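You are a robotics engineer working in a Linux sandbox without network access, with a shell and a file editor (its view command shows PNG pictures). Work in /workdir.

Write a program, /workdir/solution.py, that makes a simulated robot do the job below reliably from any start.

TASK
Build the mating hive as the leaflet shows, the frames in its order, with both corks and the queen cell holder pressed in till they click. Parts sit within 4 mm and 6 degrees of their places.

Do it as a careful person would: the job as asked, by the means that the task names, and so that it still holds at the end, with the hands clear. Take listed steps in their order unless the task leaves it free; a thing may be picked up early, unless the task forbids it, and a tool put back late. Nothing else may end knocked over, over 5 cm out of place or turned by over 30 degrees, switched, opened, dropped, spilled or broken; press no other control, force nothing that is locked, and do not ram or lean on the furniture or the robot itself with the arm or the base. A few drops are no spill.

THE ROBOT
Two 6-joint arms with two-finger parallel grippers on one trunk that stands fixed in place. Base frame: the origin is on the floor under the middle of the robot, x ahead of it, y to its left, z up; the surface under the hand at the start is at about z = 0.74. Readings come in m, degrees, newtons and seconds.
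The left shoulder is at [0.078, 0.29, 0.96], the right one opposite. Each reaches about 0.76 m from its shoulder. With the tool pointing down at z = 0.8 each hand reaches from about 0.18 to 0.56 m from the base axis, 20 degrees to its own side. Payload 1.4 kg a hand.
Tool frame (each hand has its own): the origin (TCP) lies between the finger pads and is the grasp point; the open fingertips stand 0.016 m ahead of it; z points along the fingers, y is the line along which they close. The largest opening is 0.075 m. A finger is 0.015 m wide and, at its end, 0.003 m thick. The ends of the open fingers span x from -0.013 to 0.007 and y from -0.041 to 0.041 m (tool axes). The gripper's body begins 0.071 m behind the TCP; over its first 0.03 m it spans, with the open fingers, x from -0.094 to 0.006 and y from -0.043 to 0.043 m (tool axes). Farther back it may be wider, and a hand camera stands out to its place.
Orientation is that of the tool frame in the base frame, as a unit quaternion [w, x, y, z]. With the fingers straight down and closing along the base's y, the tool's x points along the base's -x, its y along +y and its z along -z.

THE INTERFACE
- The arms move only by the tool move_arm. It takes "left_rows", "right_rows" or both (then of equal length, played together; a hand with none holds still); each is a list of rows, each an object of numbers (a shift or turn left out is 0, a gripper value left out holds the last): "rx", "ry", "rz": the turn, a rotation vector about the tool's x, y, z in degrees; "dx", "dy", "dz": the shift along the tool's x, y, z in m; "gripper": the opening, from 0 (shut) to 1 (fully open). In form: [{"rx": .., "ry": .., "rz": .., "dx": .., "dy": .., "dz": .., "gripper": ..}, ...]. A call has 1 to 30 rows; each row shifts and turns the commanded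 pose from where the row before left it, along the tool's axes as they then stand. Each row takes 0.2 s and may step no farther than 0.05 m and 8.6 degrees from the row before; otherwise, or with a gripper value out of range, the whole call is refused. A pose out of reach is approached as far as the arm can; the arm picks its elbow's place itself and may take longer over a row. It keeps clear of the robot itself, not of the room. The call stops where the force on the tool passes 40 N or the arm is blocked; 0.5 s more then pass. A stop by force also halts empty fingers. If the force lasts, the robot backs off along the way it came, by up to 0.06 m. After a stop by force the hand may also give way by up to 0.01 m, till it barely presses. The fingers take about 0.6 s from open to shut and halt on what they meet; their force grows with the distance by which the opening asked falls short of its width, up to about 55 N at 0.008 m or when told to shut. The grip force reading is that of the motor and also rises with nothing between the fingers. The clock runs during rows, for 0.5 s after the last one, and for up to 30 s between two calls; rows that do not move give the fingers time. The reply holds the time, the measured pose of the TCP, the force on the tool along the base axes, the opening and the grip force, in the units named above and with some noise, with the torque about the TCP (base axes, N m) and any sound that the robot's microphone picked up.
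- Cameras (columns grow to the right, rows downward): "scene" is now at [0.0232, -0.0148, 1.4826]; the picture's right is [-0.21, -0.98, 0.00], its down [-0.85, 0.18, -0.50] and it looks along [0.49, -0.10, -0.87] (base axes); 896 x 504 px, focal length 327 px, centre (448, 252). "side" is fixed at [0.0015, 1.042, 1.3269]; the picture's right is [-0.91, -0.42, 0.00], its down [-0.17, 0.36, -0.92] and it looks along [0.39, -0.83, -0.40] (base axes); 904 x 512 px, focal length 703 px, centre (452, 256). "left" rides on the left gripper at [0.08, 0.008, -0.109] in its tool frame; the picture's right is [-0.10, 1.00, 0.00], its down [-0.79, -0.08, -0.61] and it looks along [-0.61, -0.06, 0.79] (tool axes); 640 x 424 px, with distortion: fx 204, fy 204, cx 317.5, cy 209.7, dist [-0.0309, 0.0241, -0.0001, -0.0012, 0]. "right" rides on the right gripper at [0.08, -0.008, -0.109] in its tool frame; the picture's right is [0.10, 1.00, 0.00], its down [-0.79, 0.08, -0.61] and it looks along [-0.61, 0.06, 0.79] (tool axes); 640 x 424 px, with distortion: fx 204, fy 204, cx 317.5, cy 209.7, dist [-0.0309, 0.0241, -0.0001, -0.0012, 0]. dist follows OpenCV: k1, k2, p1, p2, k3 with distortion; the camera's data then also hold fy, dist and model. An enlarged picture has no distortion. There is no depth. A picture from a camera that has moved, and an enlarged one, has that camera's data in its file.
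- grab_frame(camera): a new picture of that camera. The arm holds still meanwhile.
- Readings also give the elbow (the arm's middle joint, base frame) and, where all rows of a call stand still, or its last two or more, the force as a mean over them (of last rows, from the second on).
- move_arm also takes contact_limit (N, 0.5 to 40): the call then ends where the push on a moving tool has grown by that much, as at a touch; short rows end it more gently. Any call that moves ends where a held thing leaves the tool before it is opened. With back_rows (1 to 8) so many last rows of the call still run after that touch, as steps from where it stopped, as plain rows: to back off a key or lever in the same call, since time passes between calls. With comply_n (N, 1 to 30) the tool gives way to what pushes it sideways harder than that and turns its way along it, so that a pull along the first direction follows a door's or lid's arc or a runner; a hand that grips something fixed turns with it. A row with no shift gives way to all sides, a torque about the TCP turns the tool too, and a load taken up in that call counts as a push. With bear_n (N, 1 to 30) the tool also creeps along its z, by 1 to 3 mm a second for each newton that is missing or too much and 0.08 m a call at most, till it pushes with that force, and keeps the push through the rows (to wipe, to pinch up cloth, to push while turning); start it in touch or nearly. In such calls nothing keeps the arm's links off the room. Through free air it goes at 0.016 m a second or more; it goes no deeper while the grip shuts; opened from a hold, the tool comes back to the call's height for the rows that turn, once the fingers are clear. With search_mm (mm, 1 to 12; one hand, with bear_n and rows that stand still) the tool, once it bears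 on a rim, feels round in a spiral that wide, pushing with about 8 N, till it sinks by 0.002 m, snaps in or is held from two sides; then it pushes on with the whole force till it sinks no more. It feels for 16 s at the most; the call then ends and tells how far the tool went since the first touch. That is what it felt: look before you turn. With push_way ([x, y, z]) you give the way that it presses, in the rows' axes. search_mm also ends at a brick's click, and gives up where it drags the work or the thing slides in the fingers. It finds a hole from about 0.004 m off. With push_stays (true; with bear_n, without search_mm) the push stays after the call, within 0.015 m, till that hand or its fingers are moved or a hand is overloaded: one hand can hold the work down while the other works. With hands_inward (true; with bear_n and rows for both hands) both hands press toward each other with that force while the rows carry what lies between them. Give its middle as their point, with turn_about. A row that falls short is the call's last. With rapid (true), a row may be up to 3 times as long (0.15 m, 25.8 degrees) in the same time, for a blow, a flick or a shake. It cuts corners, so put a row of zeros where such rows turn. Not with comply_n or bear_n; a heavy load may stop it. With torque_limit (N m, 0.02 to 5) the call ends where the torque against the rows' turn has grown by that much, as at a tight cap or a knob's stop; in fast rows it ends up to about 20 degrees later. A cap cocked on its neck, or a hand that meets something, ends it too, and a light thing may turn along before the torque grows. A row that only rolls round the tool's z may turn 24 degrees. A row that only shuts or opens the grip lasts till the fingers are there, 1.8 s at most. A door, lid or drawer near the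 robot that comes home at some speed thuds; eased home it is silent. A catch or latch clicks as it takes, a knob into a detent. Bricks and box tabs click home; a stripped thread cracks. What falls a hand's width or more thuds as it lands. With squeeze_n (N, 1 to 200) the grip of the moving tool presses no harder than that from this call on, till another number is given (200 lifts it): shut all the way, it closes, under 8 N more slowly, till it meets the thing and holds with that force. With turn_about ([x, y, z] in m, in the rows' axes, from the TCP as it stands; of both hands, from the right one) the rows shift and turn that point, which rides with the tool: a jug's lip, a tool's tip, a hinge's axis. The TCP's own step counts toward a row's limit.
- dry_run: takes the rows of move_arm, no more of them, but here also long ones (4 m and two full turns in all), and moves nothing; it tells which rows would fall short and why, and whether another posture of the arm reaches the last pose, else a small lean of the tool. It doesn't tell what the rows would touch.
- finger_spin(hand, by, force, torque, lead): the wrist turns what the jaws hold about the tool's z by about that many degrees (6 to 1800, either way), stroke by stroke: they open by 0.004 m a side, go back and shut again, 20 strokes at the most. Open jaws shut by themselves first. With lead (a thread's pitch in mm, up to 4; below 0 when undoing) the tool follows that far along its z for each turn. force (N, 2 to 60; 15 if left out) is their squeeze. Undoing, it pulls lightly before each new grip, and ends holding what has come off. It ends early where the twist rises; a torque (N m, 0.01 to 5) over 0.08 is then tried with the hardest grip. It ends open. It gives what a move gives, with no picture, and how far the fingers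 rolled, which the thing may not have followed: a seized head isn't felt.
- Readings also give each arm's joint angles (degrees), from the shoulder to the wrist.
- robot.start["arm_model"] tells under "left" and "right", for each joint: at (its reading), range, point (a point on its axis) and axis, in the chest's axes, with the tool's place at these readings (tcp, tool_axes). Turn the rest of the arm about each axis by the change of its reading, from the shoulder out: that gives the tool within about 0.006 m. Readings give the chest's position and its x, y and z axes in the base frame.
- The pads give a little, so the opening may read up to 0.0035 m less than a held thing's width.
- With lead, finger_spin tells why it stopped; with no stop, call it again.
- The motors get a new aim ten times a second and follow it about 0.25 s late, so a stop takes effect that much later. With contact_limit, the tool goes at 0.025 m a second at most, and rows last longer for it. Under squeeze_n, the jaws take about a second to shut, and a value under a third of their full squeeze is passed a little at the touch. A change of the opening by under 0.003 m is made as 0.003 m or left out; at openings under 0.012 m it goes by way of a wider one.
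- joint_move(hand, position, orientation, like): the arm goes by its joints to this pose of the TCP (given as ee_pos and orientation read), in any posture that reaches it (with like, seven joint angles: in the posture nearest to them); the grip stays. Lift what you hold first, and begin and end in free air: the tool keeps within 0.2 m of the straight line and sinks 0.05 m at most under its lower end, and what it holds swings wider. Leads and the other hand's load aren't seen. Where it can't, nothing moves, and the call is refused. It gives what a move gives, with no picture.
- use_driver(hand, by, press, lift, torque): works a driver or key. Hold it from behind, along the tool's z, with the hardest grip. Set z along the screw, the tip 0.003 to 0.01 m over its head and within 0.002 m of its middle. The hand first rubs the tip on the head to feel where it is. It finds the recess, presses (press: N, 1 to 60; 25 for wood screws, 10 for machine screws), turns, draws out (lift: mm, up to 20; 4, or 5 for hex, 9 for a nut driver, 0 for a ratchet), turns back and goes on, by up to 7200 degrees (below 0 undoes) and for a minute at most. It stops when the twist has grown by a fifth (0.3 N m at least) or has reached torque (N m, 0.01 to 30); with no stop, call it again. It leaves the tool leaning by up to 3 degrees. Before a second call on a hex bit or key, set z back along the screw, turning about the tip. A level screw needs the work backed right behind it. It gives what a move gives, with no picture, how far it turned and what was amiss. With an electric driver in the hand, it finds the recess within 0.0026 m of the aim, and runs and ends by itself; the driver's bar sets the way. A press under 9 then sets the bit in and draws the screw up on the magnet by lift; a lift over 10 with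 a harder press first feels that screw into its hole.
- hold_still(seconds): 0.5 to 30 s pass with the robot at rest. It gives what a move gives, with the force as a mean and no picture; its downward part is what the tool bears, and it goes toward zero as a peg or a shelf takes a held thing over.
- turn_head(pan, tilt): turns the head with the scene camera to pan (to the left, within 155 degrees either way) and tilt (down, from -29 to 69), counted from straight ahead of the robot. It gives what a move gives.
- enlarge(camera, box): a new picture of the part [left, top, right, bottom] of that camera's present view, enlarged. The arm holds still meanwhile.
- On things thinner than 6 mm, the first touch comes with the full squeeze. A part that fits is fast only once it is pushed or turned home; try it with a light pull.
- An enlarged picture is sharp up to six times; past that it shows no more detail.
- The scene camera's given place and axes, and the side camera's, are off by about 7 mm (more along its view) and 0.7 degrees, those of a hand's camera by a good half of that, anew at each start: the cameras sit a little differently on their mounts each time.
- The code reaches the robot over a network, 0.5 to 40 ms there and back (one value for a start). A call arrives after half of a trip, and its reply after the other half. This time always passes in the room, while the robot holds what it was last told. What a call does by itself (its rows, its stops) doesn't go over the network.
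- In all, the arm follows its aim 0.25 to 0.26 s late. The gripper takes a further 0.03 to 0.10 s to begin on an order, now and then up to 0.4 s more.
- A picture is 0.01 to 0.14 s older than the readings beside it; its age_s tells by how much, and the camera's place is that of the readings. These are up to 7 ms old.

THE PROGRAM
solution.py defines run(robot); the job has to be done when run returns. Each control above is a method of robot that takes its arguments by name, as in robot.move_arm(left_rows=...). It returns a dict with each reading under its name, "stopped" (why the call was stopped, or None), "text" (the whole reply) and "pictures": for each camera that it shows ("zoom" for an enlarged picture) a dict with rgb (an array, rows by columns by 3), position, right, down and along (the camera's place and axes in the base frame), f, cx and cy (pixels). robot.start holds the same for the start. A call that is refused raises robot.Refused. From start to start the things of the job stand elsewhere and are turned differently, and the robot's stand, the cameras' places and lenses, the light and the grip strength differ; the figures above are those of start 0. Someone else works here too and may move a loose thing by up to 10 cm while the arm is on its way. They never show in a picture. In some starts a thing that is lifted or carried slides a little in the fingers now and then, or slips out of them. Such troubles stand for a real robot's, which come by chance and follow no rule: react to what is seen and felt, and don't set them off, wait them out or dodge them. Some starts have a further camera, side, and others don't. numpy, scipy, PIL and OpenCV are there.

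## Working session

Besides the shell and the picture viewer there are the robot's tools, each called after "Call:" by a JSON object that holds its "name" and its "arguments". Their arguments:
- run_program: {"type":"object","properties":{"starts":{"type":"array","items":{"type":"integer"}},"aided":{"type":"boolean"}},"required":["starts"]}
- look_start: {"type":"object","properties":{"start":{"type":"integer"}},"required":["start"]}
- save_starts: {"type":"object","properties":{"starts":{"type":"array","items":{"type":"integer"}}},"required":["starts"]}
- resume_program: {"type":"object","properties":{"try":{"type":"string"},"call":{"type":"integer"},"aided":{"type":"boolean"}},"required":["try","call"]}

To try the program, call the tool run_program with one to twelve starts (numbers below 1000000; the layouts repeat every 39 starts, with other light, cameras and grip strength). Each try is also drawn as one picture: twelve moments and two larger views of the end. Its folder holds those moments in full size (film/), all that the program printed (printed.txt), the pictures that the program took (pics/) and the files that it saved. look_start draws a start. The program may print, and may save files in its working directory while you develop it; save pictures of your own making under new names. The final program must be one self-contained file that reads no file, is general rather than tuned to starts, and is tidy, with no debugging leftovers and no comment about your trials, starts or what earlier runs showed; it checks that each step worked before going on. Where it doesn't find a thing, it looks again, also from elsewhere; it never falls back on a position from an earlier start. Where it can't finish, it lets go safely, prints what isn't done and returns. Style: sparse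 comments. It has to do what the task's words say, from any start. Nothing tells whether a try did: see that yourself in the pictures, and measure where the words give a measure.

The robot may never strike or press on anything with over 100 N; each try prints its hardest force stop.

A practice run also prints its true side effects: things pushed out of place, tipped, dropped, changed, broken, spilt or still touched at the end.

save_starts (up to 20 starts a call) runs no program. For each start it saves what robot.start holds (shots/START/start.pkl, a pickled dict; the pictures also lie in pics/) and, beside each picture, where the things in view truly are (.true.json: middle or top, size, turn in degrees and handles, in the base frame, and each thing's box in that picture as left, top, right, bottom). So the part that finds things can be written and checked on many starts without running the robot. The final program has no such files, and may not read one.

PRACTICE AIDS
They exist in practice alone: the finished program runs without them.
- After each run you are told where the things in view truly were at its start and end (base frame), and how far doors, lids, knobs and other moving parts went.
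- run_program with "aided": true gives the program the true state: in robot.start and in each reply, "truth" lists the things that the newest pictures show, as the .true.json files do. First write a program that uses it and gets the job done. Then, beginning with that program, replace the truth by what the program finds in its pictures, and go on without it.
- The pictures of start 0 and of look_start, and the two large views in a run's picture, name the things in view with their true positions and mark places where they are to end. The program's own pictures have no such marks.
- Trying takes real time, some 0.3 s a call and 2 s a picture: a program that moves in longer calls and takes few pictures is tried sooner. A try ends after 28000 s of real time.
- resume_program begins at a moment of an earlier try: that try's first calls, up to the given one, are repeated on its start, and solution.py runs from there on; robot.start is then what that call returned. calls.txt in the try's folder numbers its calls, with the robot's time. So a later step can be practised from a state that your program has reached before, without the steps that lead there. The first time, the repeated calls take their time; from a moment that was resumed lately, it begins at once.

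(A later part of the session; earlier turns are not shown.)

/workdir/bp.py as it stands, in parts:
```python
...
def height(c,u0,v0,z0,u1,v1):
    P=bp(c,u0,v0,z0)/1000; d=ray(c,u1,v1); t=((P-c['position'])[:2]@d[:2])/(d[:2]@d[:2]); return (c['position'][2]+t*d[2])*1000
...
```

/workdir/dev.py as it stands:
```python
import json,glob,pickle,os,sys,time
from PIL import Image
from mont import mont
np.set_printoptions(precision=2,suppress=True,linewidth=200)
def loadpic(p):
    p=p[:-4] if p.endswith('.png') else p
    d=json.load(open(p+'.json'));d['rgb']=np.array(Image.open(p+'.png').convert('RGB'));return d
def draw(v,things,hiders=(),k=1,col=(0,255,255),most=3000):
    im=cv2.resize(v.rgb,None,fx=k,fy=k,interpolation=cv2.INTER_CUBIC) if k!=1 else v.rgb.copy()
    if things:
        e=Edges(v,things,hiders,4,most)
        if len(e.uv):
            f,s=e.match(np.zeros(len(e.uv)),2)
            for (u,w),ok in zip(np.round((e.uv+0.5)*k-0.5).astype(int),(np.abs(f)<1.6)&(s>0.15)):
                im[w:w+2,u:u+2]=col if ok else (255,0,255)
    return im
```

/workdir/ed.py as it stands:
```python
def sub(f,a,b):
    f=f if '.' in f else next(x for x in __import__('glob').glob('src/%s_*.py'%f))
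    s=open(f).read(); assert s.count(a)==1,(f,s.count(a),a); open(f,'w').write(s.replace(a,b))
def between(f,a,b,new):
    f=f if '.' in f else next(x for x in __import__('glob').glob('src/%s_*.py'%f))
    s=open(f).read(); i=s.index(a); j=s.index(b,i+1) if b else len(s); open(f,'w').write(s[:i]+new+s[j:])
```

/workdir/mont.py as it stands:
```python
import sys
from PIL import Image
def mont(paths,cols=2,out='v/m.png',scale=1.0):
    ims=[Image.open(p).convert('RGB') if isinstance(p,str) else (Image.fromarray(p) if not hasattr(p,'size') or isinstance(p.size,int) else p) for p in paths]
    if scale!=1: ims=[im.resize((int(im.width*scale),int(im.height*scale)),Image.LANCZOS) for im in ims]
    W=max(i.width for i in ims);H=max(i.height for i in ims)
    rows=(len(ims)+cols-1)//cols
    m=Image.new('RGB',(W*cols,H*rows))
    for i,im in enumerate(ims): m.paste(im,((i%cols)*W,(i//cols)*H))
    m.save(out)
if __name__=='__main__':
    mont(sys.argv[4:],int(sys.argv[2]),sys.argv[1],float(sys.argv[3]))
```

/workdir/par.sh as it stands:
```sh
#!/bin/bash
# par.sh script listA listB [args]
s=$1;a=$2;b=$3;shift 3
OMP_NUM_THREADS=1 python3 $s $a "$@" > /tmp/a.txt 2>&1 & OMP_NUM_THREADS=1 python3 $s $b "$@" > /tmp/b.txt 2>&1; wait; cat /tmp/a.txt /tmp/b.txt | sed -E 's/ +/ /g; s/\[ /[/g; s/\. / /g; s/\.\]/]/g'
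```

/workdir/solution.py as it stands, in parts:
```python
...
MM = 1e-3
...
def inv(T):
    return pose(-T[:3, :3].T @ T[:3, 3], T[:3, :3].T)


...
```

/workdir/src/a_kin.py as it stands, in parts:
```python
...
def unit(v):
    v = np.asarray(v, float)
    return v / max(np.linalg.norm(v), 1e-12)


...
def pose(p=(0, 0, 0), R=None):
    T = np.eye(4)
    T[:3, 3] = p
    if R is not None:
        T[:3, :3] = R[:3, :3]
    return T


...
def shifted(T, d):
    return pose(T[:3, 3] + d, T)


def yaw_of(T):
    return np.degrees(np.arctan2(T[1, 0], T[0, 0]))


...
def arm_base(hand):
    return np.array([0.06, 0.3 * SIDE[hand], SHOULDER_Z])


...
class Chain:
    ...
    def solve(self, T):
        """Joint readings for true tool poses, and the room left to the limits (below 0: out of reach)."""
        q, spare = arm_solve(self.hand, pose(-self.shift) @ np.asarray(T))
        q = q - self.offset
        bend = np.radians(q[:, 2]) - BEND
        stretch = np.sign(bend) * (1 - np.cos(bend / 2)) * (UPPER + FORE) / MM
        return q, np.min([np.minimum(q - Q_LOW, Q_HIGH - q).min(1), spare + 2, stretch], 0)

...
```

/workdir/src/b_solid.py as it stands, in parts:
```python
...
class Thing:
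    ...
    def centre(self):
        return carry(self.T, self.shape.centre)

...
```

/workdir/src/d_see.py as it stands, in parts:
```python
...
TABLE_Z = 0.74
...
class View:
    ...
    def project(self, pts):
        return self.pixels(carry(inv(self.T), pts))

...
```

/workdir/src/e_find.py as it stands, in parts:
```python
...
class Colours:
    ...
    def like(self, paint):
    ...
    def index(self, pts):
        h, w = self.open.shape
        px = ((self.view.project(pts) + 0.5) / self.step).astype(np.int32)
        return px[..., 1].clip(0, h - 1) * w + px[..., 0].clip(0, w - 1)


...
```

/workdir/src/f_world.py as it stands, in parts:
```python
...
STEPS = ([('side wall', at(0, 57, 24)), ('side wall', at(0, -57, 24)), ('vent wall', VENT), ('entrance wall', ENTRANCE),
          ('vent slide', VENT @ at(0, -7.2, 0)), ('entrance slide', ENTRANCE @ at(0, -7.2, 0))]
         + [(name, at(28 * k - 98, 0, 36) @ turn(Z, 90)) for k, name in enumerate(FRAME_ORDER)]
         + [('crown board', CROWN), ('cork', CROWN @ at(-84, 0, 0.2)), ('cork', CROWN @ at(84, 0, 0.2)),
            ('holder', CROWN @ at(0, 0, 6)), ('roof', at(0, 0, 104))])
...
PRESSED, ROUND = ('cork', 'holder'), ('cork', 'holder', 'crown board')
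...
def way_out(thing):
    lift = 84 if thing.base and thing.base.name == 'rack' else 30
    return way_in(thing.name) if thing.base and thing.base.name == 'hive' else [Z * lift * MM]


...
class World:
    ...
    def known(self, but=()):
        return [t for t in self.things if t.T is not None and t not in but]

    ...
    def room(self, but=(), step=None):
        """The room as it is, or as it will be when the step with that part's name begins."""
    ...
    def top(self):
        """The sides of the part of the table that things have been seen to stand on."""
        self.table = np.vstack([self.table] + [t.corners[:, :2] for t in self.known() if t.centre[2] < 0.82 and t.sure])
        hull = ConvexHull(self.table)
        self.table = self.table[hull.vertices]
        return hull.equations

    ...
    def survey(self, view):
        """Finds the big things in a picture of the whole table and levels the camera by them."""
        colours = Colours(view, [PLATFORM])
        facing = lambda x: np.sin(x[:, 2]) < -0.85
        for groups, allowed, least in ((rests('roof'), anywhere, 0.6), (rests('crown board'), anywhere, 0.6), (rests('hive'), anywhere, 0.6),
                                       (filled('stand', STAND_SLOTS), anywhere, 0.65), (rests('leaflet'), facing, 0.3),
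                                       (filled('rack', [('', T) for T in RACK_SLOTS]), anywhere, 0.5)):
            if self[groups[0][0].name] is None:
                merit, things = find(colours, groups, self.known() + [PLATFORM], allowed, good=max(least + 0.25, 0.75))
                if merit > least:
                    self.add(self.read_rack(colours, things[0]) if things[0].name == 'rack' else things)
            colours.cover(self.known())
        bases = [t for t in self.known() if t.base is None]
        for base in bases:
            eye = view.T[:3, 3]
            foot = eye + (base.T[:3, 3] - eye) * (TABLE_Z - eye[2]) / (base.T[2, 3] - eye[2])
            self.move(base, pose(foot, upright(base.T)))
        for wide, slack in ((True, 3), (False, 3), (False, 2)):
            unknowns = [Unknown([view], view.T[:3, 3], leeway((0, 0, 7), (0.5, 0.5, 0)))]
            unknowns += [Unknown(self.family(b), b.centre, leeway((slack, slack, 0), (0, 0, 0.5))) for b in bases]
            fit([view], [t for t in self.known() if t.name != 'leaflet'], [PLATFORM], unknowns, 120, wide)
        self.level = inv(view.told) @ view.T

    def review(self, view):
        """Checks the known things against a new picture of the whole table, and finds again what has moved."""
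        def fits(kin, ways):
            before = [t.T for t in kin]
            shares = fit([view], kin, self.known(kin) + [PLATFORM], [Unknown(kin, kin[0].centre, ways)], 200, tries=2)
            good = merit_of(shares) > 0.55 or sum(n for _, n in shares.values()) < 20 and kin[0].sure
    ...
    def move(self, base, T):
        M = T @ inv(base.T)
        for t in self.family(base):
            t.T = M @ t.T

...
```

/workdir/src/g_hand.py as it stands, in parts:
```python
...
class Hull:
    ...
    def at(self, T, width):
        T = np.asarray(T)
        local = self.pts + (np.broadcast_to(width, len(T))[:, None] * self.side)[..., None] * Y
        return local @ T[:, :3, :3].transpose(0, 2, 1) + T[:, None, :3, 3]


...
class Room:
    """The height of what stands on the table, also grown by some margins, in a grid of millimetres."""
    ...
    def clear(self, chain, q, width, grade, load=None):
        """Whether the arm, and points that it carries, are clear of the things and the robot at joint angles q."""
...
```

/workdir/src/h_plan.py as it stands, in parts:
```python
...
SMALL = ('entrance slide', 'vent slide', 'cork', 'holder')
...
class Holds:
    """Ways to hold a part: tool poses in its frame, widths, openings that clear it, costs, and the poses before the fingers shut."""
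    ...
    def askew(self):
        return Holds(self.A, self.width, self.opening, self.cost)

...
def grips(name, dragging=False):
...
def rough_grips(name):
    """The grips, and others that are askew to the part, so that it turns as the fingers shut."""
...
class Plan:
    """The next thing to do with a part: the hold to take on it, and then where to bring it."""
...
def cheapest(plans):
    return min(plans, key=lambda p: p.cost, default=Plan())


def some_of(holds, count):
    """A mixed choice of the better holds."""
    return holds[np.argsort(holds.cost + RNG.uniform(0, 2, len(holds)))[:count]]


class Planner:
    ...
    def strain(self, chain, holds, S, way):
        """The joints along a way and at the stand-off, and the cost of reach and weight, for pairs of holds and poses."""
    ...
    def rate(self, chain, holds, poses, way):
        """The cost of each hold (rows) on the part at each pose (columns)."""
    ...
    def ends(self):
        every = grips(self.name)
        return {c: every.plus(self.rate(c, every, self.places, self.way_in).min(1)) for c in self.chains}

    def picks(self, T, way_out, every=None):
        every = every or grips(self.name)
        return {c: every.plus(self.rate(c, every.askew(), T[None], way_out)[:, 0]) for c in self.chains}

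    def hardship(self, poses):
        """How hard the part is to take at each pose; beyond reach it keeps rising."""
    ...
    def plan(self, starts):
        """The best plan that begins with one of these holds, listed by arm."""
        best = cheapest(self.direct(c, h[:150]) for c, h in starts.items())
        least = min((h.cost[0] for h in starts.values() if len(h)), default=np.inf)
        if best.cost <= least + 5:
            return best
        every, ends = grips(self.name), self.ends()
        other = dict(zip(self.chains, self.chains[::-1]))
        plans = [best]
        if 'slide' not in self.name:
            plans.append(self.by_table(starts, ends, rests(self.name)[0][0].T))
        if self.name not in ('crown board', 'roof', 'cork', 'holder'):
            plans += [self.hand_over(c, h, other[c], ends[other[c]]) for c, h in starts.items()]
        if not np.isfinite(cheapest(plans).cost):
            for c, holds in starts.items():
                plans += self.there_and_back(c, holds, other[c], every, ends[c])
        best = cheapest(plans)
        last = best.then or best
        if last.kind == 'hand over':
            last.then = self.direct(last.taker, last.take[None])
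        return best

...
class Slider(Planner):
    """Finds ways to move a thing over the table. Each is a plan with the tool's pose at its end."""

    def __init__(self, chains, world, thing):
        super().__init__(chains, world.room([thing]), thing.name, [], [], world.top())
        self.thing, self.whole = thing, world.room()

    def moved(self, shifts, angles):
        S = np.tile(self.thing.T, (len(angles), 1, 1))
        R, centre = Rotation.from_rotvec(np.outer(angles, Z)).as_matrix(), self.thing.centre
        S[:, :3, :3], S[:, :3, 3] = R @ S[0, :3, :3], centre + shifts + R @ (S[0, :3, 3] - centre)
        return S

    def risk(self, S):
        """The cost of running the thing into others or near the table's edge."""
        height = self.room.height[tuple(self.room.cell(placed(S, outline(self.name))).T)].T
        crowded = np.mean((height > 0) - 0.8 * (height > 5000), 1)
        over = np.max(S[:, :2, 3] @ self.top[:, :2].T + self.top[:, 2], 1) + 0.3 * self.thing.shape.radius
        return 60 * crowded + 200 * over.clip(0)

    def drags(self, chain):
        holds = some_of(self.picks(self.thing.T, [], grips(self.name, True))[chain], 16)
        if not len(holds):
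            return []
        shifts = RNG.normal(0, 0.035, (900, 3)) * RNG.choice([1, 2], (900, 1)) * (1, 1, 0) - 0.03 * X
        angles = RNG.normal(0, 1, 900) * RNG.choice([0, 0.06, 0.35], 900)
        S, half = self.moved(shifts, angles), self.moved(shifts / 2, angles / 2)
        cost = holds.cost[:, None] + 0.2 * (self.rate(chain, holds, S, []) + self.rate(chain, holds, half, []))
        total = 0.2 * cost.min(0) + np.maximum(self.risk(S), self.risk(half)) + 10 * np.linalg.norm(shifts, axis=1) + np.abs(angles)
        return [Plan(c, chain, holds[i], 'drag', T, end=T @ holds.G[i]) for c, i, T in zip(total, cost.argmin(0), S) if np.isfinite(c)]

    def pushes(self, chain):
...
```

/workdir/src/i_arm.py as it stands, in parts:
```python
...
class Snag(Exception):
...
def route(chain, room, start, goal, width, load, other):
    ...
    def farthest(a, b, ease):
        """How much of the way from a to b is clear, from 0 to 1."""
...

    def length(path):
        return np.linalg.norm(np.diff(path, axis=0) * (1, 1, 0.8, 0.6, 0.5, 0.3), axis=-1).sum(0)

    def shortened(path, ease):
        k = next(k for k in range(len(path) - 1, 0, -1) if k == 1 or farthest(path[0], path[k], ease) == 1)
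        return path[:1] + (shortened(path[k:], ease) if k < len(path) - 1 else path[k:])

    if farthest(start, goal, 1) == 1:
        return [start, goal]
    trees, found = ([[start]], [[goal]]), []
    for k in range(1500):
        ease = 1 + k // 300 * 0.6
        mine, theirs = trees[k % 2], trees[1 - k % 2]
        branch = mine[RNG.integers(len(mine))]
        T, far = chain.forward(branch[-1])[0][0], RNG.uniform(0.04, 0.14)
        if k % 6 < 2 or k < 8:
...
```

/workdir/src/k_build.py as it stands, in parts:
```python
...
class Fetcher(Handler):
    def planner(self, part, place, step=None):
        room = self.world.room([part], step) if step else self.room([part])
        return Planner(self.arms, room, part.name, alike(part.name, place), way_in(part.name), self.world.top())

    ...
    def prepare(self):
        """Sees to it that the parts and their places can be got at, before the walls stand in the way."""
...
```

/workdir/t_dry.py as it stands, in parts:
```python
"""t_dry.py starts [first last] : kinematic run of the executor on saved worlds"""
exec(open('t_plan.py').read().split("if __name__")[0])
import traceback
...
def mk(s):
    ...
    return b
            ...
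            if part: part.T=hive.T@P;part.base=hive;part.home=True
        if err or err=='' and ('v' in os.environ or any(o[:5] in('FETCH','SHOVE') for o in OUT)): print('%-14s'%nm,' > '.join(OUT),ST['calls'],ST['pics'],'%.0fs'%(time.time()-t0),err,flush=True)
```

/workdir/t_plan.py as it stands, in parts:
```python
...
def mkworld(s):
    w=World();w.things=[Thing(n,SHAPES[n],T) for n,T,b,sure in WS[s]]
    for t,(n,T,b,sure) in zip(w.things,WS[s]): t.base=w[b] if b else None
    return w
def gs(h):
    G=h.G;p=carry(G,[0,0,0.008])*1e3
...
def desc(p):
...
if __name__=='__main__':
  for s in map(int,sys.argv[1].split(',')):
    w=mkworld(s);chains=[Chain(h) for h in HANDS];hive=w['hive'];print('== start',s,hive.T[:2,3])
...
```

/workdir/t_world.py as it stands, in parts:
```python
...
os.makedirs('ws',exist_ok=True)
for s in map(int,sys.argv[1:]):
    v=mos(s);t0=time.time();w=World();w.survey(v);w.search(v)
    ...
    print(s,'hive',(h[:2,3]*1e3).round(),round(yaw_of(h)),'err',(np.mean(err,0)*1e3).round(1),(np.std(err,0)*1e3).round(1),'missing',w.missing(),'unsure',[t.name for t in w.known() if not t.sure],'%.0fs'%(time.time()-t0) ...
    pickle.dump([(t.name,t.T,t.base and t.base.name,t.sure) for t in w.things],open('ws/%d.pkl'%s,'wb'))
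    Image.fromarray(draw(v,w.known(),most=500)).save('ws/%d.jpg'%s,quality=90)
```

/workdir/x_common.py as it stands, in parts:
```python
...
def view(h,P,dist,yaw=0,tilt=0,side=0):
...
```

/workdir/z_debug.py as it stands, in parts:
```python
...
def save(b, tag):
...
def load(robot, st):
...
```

View /workdir/v/m.png

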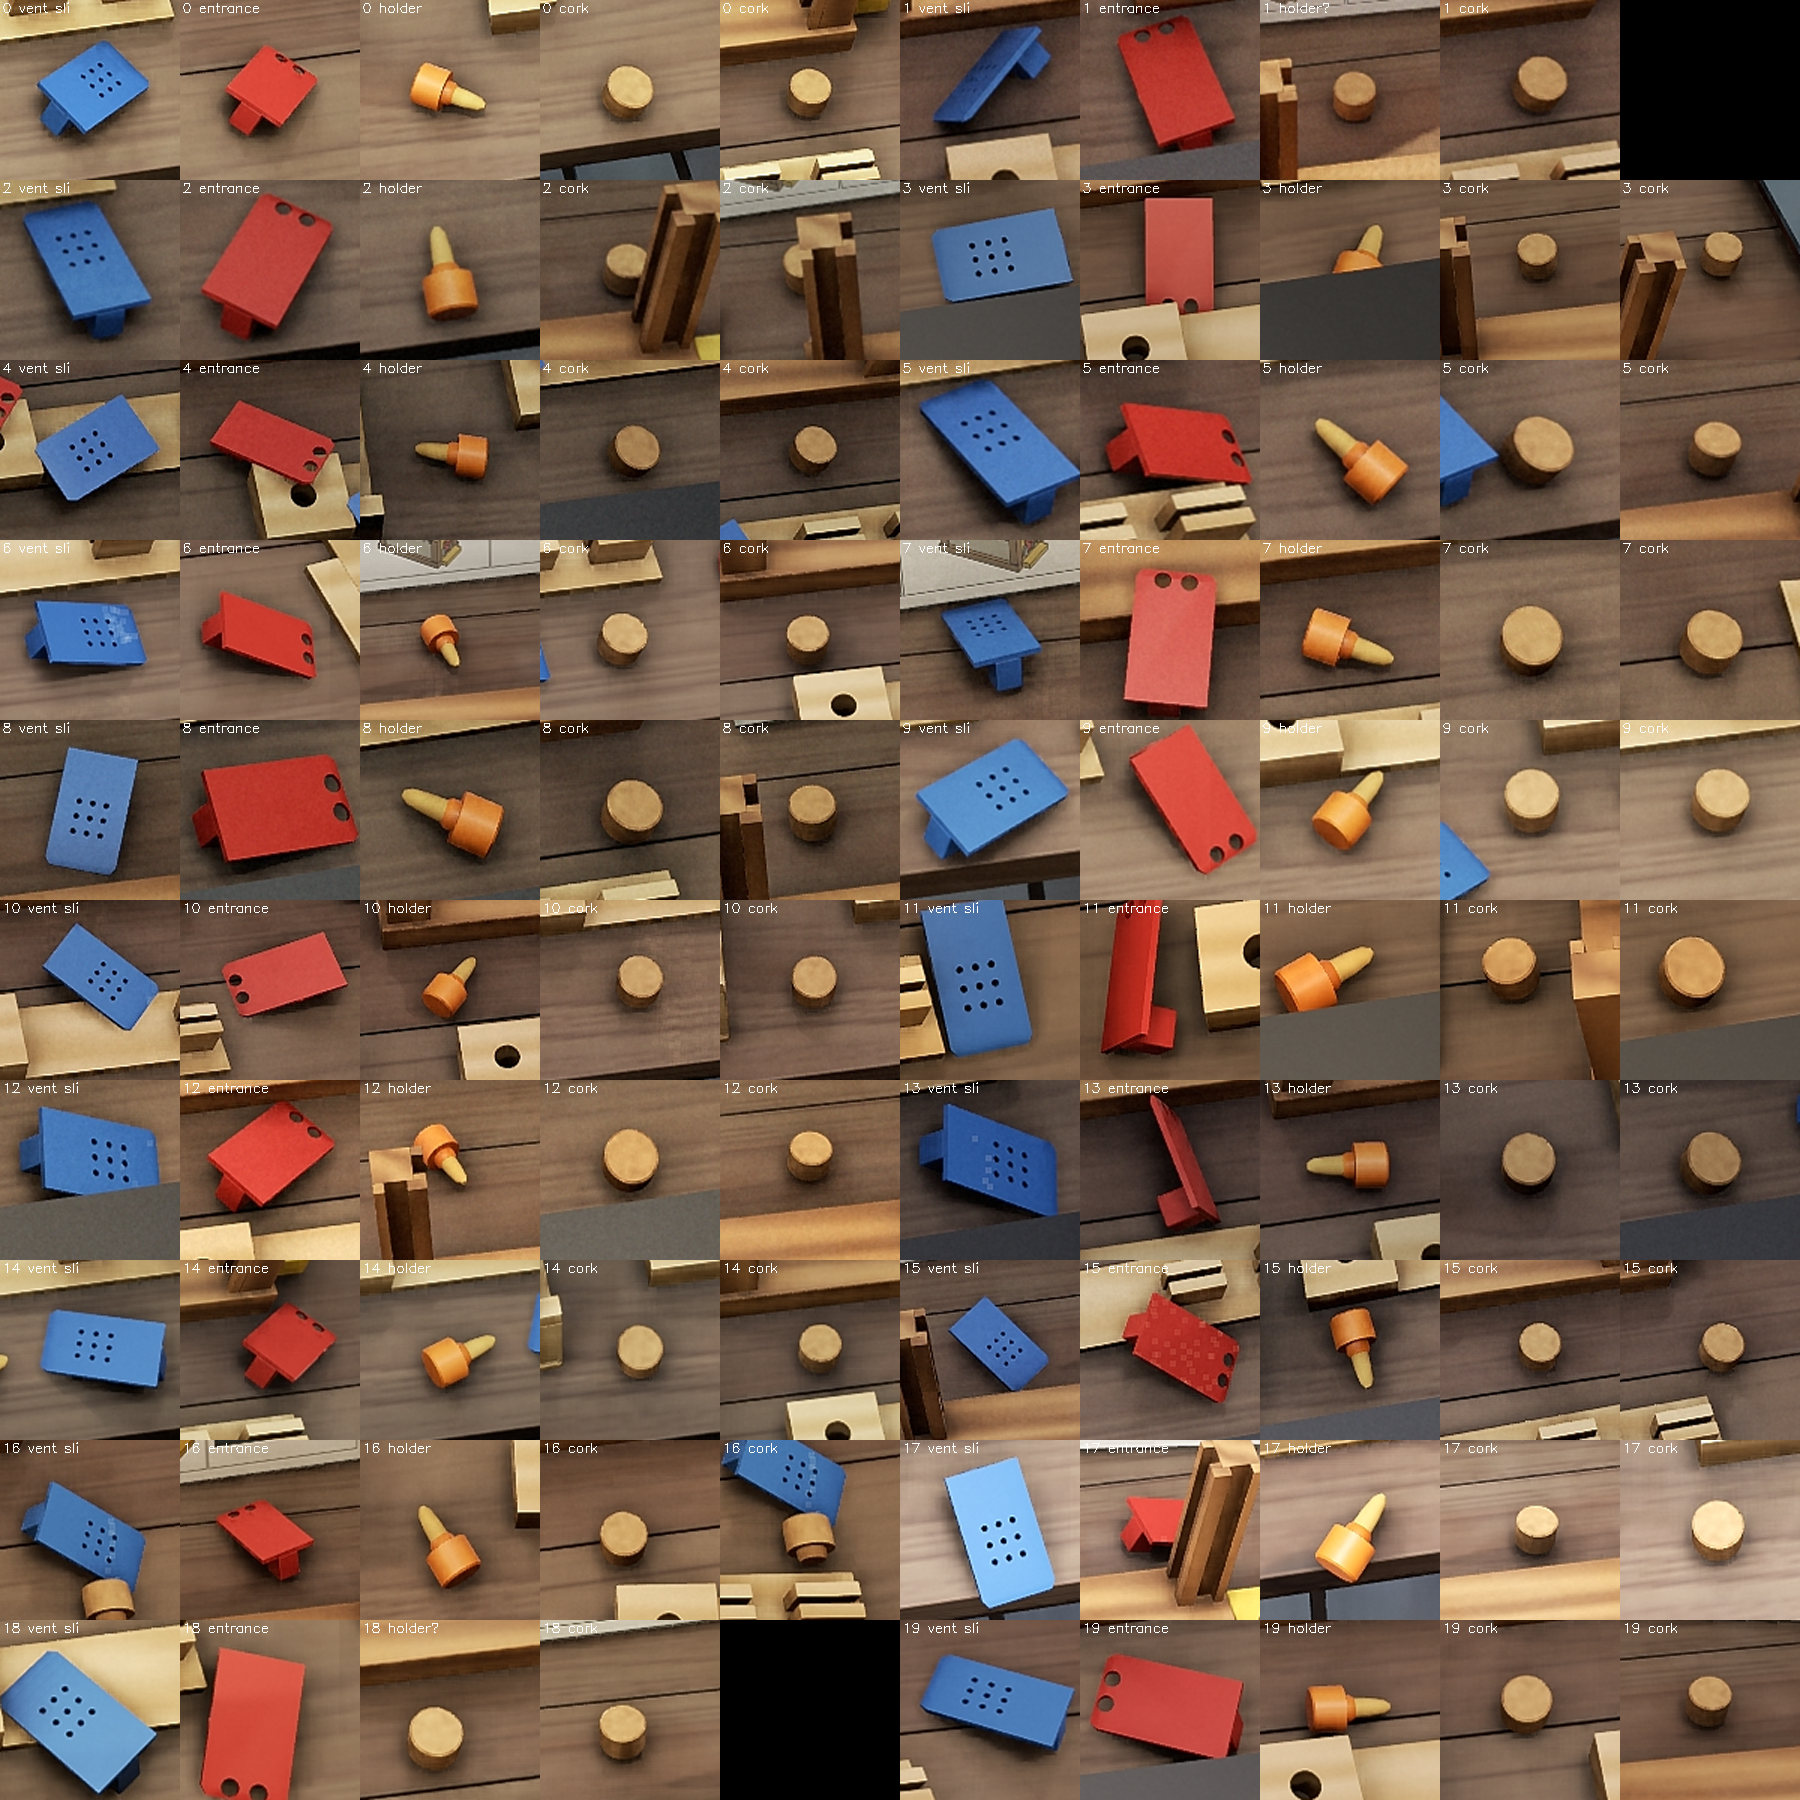

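```bash
cd /workdir; cat >> dev.py <<'E'
def topview(w):
    im=cv2.cvtColor((255-w.room().height.clip(0,1500)/1500*200-30*(w.room().height>0)).astype(np.uint8),cv2.COLOR_GRAY2RGB)[::-1,::-1].copy()
    cv2.polylines(im,[tp(w.table)],True,(255,0,0));return im
def tp(p): return np.round(np.stack([(0.6-p[...,1])*1000,(0.95-p[...,0])*1000],-1)).astype(np.int32)
E
cat > t_tmp.py <<'E'
exec(open('t_dry.py').read().split("if __name__=='__main__':\n  for s")[0])
b=mk(5);w=b.world;hive=w['hive']
for nm,P in STEPS[:-1]:
    p=[t for t in w.things if t.name==nm and not t.home][0];p.T=hive.T@P;p.base=hive;p.home=True
roof=w['roof'];sl=Slider(b.arms,w,roof);pl=b.planner(roof,hive.T@STEPS[-1][1])
ps=sl.pushes(b.arms[1]);print(len(ps))
h=pl.hardship(np.array([p.S for p in ps]));h0=pl.hardship(roof.T[None]);print(h0)
A=np.array([roof.T@p.hold.A@at(0,0,16) for p in ps]);E=np.array([p.end@at(0,0,16) for p in ps])
im=topview(w)
for k in np.argsort(-h): cv2.arrowedLine(im,tuple(tp(A[k,:3,3])),tuple(tp(E[k,:3,3])),(0,150,0) if h[k]<h0 else (0,0,255),1)
Image.fromarray(im[:650,700:]).save('v/m.png')
for k in np.argsort(h)[:5]: print(h[k].round(1),round(ps[k].cost,1),A[k,:2,3].round(2),(E-A)[k,:2,3].round(2),ps[k].S[:2,3].round(2),round(yaw_of(ps[k].S)-yaw_of(roof.T)))
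E
python3 t_tmp.py
```

```text
255
[102.38]
97.8 3.1 [ 0.51 -0.79] [0.04 0.07] [ 0.71 -0.68] -9
97.9 3.3 [ 0.51 -0.79] [0.05 0.08] [ 0.72 -0.67] -10
102.7 4.5 [ 0.66 -0.58] [ 0.07 -0.02] [ 0.69 -0.73] -14
103.0 3.2 [ 0.66 -0.58] [ 0.06 -0.02] [ 0.68 -0.73] -11
104.4 2.5 [ 0.66 -0.58] [ 0.03 -0.01] [ 0.67 -0.72] -5
```

View /workdir/v/m.png

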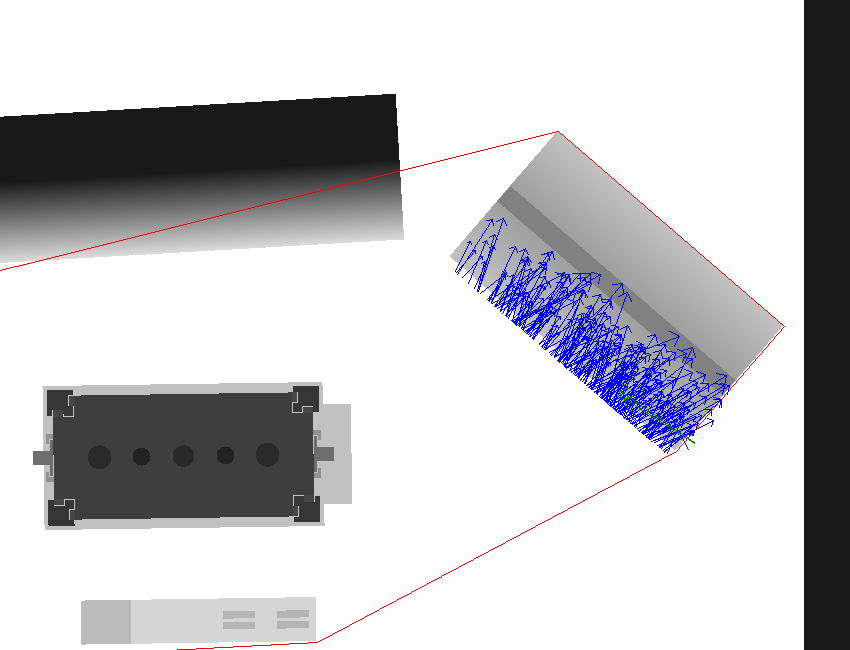

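```bash
cd /workdir; cat > /tmp/e5.py <<'E'
from ed import *
between('h','    def drags(self',None,'''    def drag(self, chain, judge):
        holds = some_of(self.picks(self.thing.T, [], grips(self.name, True))[chain], 16)
        if not len(holds):
            return Plan()
        shifts = RNG.normal(0, 0.035, (900, 3)) * RNG.choice([1, 2], (900, 1)) * (1, 1, 0) - 0.03 * X
        angles = RNG.normal(0, 1, 900) * RNG.choice([0, 0.06, 0.35], 900)
        S, half = self.moved(shifts, angles), self.moved(shifts / 2, angles / 2)
        cost = holds.cost[:, None] + 0.2 * (self.rate(chain, holds, S, []) + self.rate(chain, holds, half, []))
        total = 0.2 * cost.min(0) + np.maximum(self.risk(S), self.risk(half)) + 10 * np.linalg.norm(shifts, axis=1) + np.abs(angles)
        k = np.flatnonzero(np.isfinite(total))
        total[k] += judge(S[k]) if len(k) else 0
        k = total.argmin()
        hold = holds[cost[:, k].argmin()]
        return Plan(total[k], chain, hold, 'drag', S[k], end=S[k] @ hold.G)

    def push(self, chain, judge):
        thing, n = self.thing, 1500
        high, blur = (5, 2) if self.name in SMALL else (10, 6)
        solid = Room([thing]).height > 10 * high
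        soft = cv2.GaussianBlur(solid.astype(np.float32), (0, 0), blur)
        rim = np.argwhere(~solid & (soft > 0.4))
        rim = rim[np.linalg.norm(rim * MM + Room.LOW - arm_base(chain.hand)[:2], axis=1) < 0.72]
        if not len(rim):
            return Plan()
        rim = RNG.choice(rim, n)
        inward = np.dstack(np.gradient(soft))[tuple(rim.T)] @ (1, 1j)
        inward /= np.abs(inward)
        touch, way = (rim * MM + Room.LOW) @ (1, 1j), inward * np.exp(1j * RNG.uniform(-0.6, 0.6, n))

        # Plane vectors are complex numbers here. The thing slides and turns under a tip that doesn't slip.
        spread, wanted = 0.8 * thing.shape.radius, RNG.uniform(0.015, 0.13, n)
        shift, angle, travel = np.zeros(n, complex), np.zeros(n), np.zeros(n)
        for _ in range(65):
            lever = 1j * (touch - complex(*thing.centre[:2])) * np.exp(1j * angle) / spread
            force = way - lever * (lever * way.conj()).real / (1 + np.abs(lever) ** 2)
            step = 2 * MM * (travel < wanted) * (np.abs(np.angle(force / inward / np.exp(1j * angle))) < 0.6)
            shift, angle, travel = shift + force * step, angle + (lever * force.conj()).real / spread * step, travel + step
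        shift, touch, inward, way = [np.column_stack([c.real, c.imag, np.zeros(n)]) for c in (shift, touch, inward, way)]
        S = self.moved(shift, angle)
        cost = np.where(travel > 0.01, self.risk(S) + 10 * travel + judge(S), np.inf)
        for k in np.argsort(cost)[:np.isfinite(cost).sum()]:
            for spare in np.array((7, 12, 17))[:1 if self.name in SMALL else 3] * MM:
                d = way[k] * (travel[k] + spare)
                T = self.poke(chain, touch[k] - spare * way[k] + Z * (TABLE_Z + (high + 1) * MM), d)
                if T is not None:
                    return Plan(cost[k], chain, Holds(inv(thing.T) @ T, 0, 0, 0), 'push', S[k], end=shifted(T, d))
        return Plan()

    def poke(self, chain, tip, d):
        """A pose of the shut fingers with their tip at a point, from which they can travel by d."""
        lean = np.cross(unit(tip - arm_base(chain.hand)), Z) * RNG.uniform(-0.3, 1.1, (250, 1)) + RNG.normal(0, 0.3, (250, 3))
        T = np.tile(np.eye(4), (250, 1, 1))
        T[:, :3, :3] = (Rotation.from_rotvec(lean) * Rotation.from_rotvec(np.outer(RNG.uniform(0, 2 * np.pi, 250), Z))).as_matrix() * (-1, 1, -1)
        T[:, :3, 3], back = tip - 0.016 * T[:, :3, 2], -0.01 * unit(d)
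        for shift, room, grade in ((0 * d, self.whole, 0), (d, self.room, 0), (d / 2, self.room, 0), (back, self.whole, 0), (back + 0.04 * Z, self.whole, 1)):
            q, spare = chain.solve(pose(shift) @ T)
            T = T[spare > 4][room.clear(chain, q[spare > 4], 0, grade)]
            if not len(T):
                return None
        return T[T[:, 2, 2].argmin()]

    def best(self, hardship, gain):
        """The best way that makes the thing less hard to deal with, by gain at least."""
        def judge(S):
            hard = hardship(S)
            return np.where(hard < hardship(self.thing.T[None])[0] - gain, hard, np.inf)

        plan = cheapest(self.drag(chain, judge) for chain in self.chains)
        return plan if np.isfinite(plan.cost) else cheapest(self.push(chain, judge) for chain in self.chains)
''')
sub('h','''    """Finds ways to move a thing over the table. Each is a plan with the tool's pose at its end."""''','''    """Finds a way to drag or push a thing over the table."""''')
E
PYTHONPATH=. python3 /tmp/e5.py; sed -i 's/^        if err or err==/        if k==18 and "m" in os.environ: print(__import__("resource").getrusage(0).ru_maxrss>>10,"MB")\n        if err or err==/' t_dry.py; time m=1 ./par.sh t_dry.py 5,6,4 9,15 | cut -c1-700
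```

```text
== start 5 [0.49 -0.28]
prepare FETCH cork [606 -369]->[258 -197] R(-1,2,17)x set down 9.7 h1.9 14 4 6s 
624 MB
roof NONE > NONE > push > SHOVE roof [659 -717] [38 66] -20deg 102.4>71.6 > NONE > NONE > push > SHOVE roof [697 -651] [54 39] -21deg 71.6>37.3 > NONE > R(-63,0,64)y set down 27.0 > R(0,0,62)y place 3.5 t14 r6 49 18 5s 
== start 6 [0.57 -0.19]
prepare FETCH cork [462 -100]->[344 -141] R(0,0,14)x set down 9.6 h1.4 > drag > SHOVE hive [573 -192] [-45 1] -0deg 60.8>2.6 > None > noshove hive > FETCH holder [697 -222]->[343 -339] R(4,-1,6)y set down 18.2 h5.9 44 11 23s 
1446 MB
== start 4 [0.44 -0.25]
prepare FETCH entrance slide [307 -164]->[326 -214] R(0,5,9)x set down 7.7 h3.9 > FETCH cork [333 -318]->[352 -514] R(0,0,18)x set down 8.0 h0.7 28 9 7s 
1493 MB
== start 9 [0.6 -0.19]
prepare drag > SHOVE hive [604 -188] [-43 -0] -1deg 60.8>2.3 > None > noshove hive 13 3 17s 
entrance wall NONE > NONE 0 0 1s FAIL no way to get at the entrance wall @['advance']
642 MB
roof NONE > NONE > push > SHOVE roof [714 -566] [-5 -74] +20deg 73.4>33.4 > NONE > NONE > drag > SHOVE roof [710 -640] [-196 49] -1deg 33.4>4.6 > NONE > NONE > drag > SHOVE roof [513 -591] [-59 64] +0deg 4.6>0.4 > NONE > NONE > None > noshove roof 37 8 21s FAIL no way to get at the roof @['advance']
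== start 15 [0.44 -0.08]
prepare FETCH vent slide [556 -7]->[277 -311] R(0,-4,55)x set down 3.1 h1.1 > FETCH entrance slide [234 -133]->[339 -268] R(2,1,53)x set down 8.9 h4.2 > push > SHOVE holder [216 -13] [-4 13] -14deg 26.2>3.7 37 10 15s 
1607 MB
real	1m26.609s
user	2m44.122s
sys	0m5.127s
```

```bash
cd /workdir; cat > t_tmp.py <<'E'
exec(open('t_dry.py').read().split("if __name__=='__main__':\n  for s")[0])
import resource
def mem(): return resource.getrusage(0).ru_maxrss>>10
def W(o,n):
    f=o[n] if isinstance(o,dict) else getattr(o,n)
    def g(*a,**k):
        m=mem();r=f(*a,**k)
        if mem()>m+60: print('MEM',n,m,mem(),getattr(a[0],'name',a[0]))
        return r
    o.__setitem__(n,g) if isinstance(o,dict) else setattr(o,n,g)
for n in ('grips','rough_grips','outline','route'): W(globals(),n)
for n in ('rate','hand_over','by_table','hardship','meet'): W(Planner,n)
b=mk(9);w=b.world;hive=w['hive'];w.move(hive,shifted(hive.T,-.044*X))
for k,(nm,P) in enumerate(STEPS):
    p=[t for t in w.things if t.name==nm and not t.home][0]
    if k in (3,18):
        if k==18: p.T=pose((.45,-.53,.74),p.T)
        pl=b.planner(p,hive.T@P)
        print(nm,p.centre,[len(h) for h in pl.picks(p.T,way_out(p)).values()],[len(h) for h in pl.picks(p.T,way_out(p),rough_grips(nm)).values()],'ends',[h.cost[:3] for h in pl.ends().values()])
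        g=rough_grips(nm).askew()
        for c in b.arms:
            q,cost=pl.strain(c,g,p.T[None],way_out(p));i=np.flatnonzero(np.isfinite(cost));print(c.hand,len(i),[pl.room.clear(c,q[i,j],g.opening[i],0).sum() for j in range(4)])
            if len(i) and k==3:
                for t in w.known([p]):
                    n=(~Room([t]).clear(c,q[i,0],g.opening[i],0)).sum()
                    if n: print('  ',t.name,n,t.centre.round(3))
        if k==3: Image.fromarray(topview(w)[100:800,200:1100]).save('v/m.png')
        else: print(desc(pl.plan(pl.picks(p.T,way_out(p)))))
    p.T=hive.T@P;p.base=hive;p.home=True
b=mk(4);b.prepare()
for nm,P in STEPS[:8]: b.step(nm,P)
E
python3 t_tmp.py
```

```text
MEM grips 155 249 entrance wall
entrance wall [0.6  0.03 0.79] [50, 0] [205, 0] ends [array([], dtype=float64), array([0.19, 0.63, 0.96])]
left 415 [np.int64(218), np.int64(232), np.int64(255), np.int64(314)]
   roof 149 [ 0.71 -0.57  0.78]
   crown board 149 [ 0.51 -0.55  0.75]
   hive 149 [ 0.56 -0.2   0.8 ]
   stand 197 [0.64 0.1  0.76]
   side wall 149 [ 0.62 -0.19  0.81]
   side wall 149 [ 0.5  -0.19  0.81]
   vent wall 149 [ 0.56 -0.06  0.81]
   leaflet 149 [ 0.85 -0.08  0.88]
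   rack 149 [0.46 0.13 0.78]
   dark frame 149 [0.46 0.26 0.79]
   wax frame 149 [0.46 0.22 0.79]
   honey frame 149 [0.46 0.19 0.79]
   dummy 149 [0.46 0.15 0.79]
   dark frame 149 [0.46 0.11 0.79]
   feeder 149 [0.46 0.08 0.79]
   honey frame 149 [0.46 0.04 0.79]
   dark frame 149 [0.46 0.01 0.79]
   holder 149 [ 0.4  -0.14  0.75]
   tray 149 [ 0.44 -0.2   0.76]
   cork 149 [ 0.38 -0.21  0.75]
   cork 149 [ 0.39 -0.07  0.75]
   entrance slide 149 [ 0.4  -0.35  0.74]
   vent slide 149 [ 0.35 -0.01  0.75]
right 67 [np.int64(0), np.int64(0), np.int64(0), np.int64(0)]
   roof 52 [ 0.71 -0.57  0.78]
   crown board 52 [ 0.51 -0.55  0.75]
   hive 67 [ 0.56 -0.2   0.8 ]
   stand 52 [0.64 0.1  0.76]
   side wall 67 [ 0.62 -0.19  0.81]
   side wall 52 [ 0.5  -0.19  0.81]
   vent wall 67 [ 0.56 -0.06  0.81]
   leaflet 52 [ 0.85 -0.08  0.88]
   rack 52 [0.46 0.13 0.78]
   dark frame 52 [0.46 0.26 0.79]
   wax frame 52 [0.46 0.22 0.79]
   honey frame 52 [0.46 0.19 0.79]
   dummy 52 [0.46 0.15 0.79]
   dark frame 52 [0.46 0.11 0.79]
   feeder 52 [0.46 0.08 0.79]
   honey frame 52 [0.46 0.04 0.79]
   dark frame 52 [0.46 0.01 0.79]
   holder 52 [ 0.4  -0.14  0.75]
   tray 52 [ 0.44 -0.2   0.76]
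   cork 52 [ 0.38 -0.21  0.75]
   cork 52 [ 0.39 -0.07  0.75]
   entrance slide 52 [ 0.4  -0.35  0.74]
   vent slide 52 [ 0.35 -0.01  0.75]
roof [ 0.45 -0.53  0.78] [0, 91] [0, 461] ends [array([5.57, 5.57, 6.  ]), array([], dtype=float64)]
left 0 [np.int64(0), np.int64(0), np.int64(0), np.int64(0)]
right 499 [np.int64(463), np.int64(461), np.int64(465), np.int64(497)]
NONE
MEM grips 298 468 side wall
```

View /workdir/v/m.png

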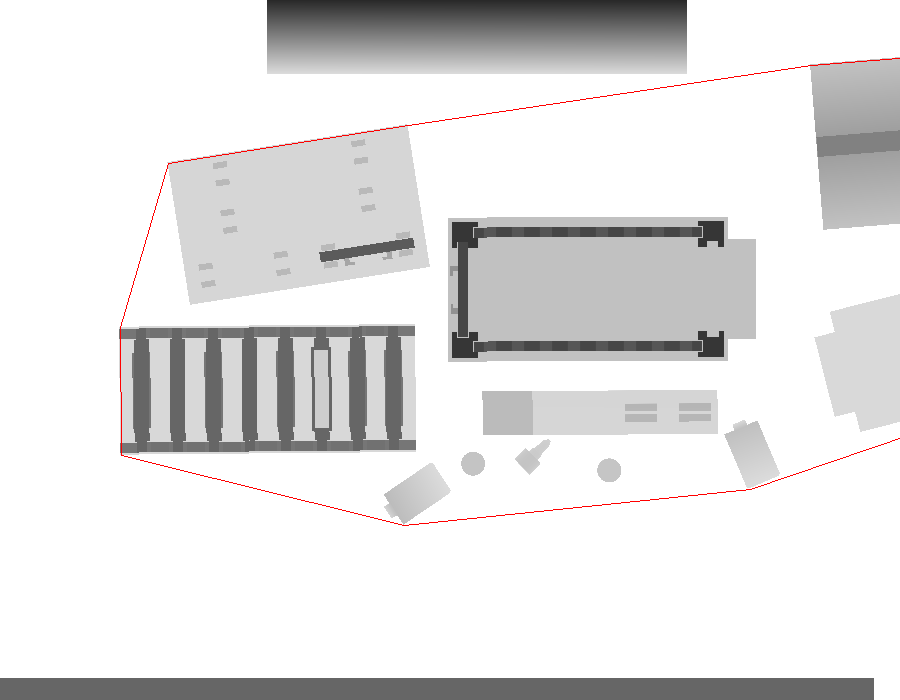

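```bash
cd /workdir; cat > /tmp/e6.py <<'E'
from ed import *
between('i','    def shortened','    if farthest(start','''    def shortened(path, ease):
        kept = [0]
        while kept[-1] < len(path) - 1:
            i = kept[-1]
            kept.append(next(k for k in range(len(path) - 1, i, -1) if k == i + 1 or farthest(path[i], path[k], ease) == 1))
        return [path[k] for k in kept]

''')
sub('f','''        self.level = inv(view.told) @ view.T
''','''        self.level = inv(view.told) @ view.T
        grid = np.stack(np.meshgrid(np.arange(0.16, 0.8, 0.005), np.arange(-0.76, 0.5, 0.005), [TABLE_Z]), -1)[:, :, 0]
        wood = ndimage.median_filter((colours.like(0) * colours.open).ravel()[colours.index(grid)], 5) > 0.25
        patch = ndimage.label(ndimage.binary_erosion(wood, np.ones((3, 3)), 6))[0]
        ours = np.all(grid[..., :2] @ self.top()[:, :2].T + self.top()[:, 2] < 0, -1)
        self.table = np.vstack([self.table, grid[np.isin(patch, patch[ours]) & (patch > 0), :2]])
''')
sub('f','''"""The sides of the part of the table that things have been seen to stand on."""''','''"""The sides of the part of the table that has been seen, bare or with things on it."""''')
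sub('h',"if self.name not in ('crown board', 'roof', 'cork', 'holder'):","if self.name not in PRESSED and (self.name not in ('crown board', 'roof') or not np.isfinite(cheapest(plans).cost)):")
s=open('t_world.py').read()
s=s.replace("pickle.dump([(t.name,t.T,t.base and t.base.name,t.sure) for t in w.things],open('ws/%d.pkl'%s,'wb'))","pickle.dump([(t.name,t.T,t.base and t.base.name,t.sure) for t in w.things],open('ws/%d.pkl'%s,'wb'));w.top();np.save('ws/%d.npy'%s,w.table)\n    cv2.polylines(v.rgb,[v.project(np.c_[w.table,np.full(len(w.table),.74)]).astype(np.int32)],True,(255,255,0),4)").replace("map(int,sys.argv[1:])","map(int,sys.argv[1].split(','))")
open('t_world.py','w').write(s)
sub('t_plan.py',"    return w\n","    w.table=np.load('ws/%d.npy'%s)\n    return w\n")
E
PYTHONPATH=. python3 /tmp/e6.py; time ./par.sh t_world.py 0,1,2,3,4,5,6,7,8,9 10,11,12,13,14,15,16,17,18,19 | grep -v "missing \[\] unsure \[\]"; python3 mont.py v/m.jpg 4 0.17 $(for i in $(seq 0 19); do echo ws/$i.jpg; done)
```

```text
1 hive [439 -180] -90 err [2 -10 -0] [0.6 0.2 0.1] missing [] unsure ['holder'] 14s
18 hive [443 -142] -90 err [-4.4 -0.9 -0 ] [2.1 6.1 0.1] missing ['holder'] unsure [] 14s
real	2m3.767s
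user	3m43.696s
sys	0m14.734s
```

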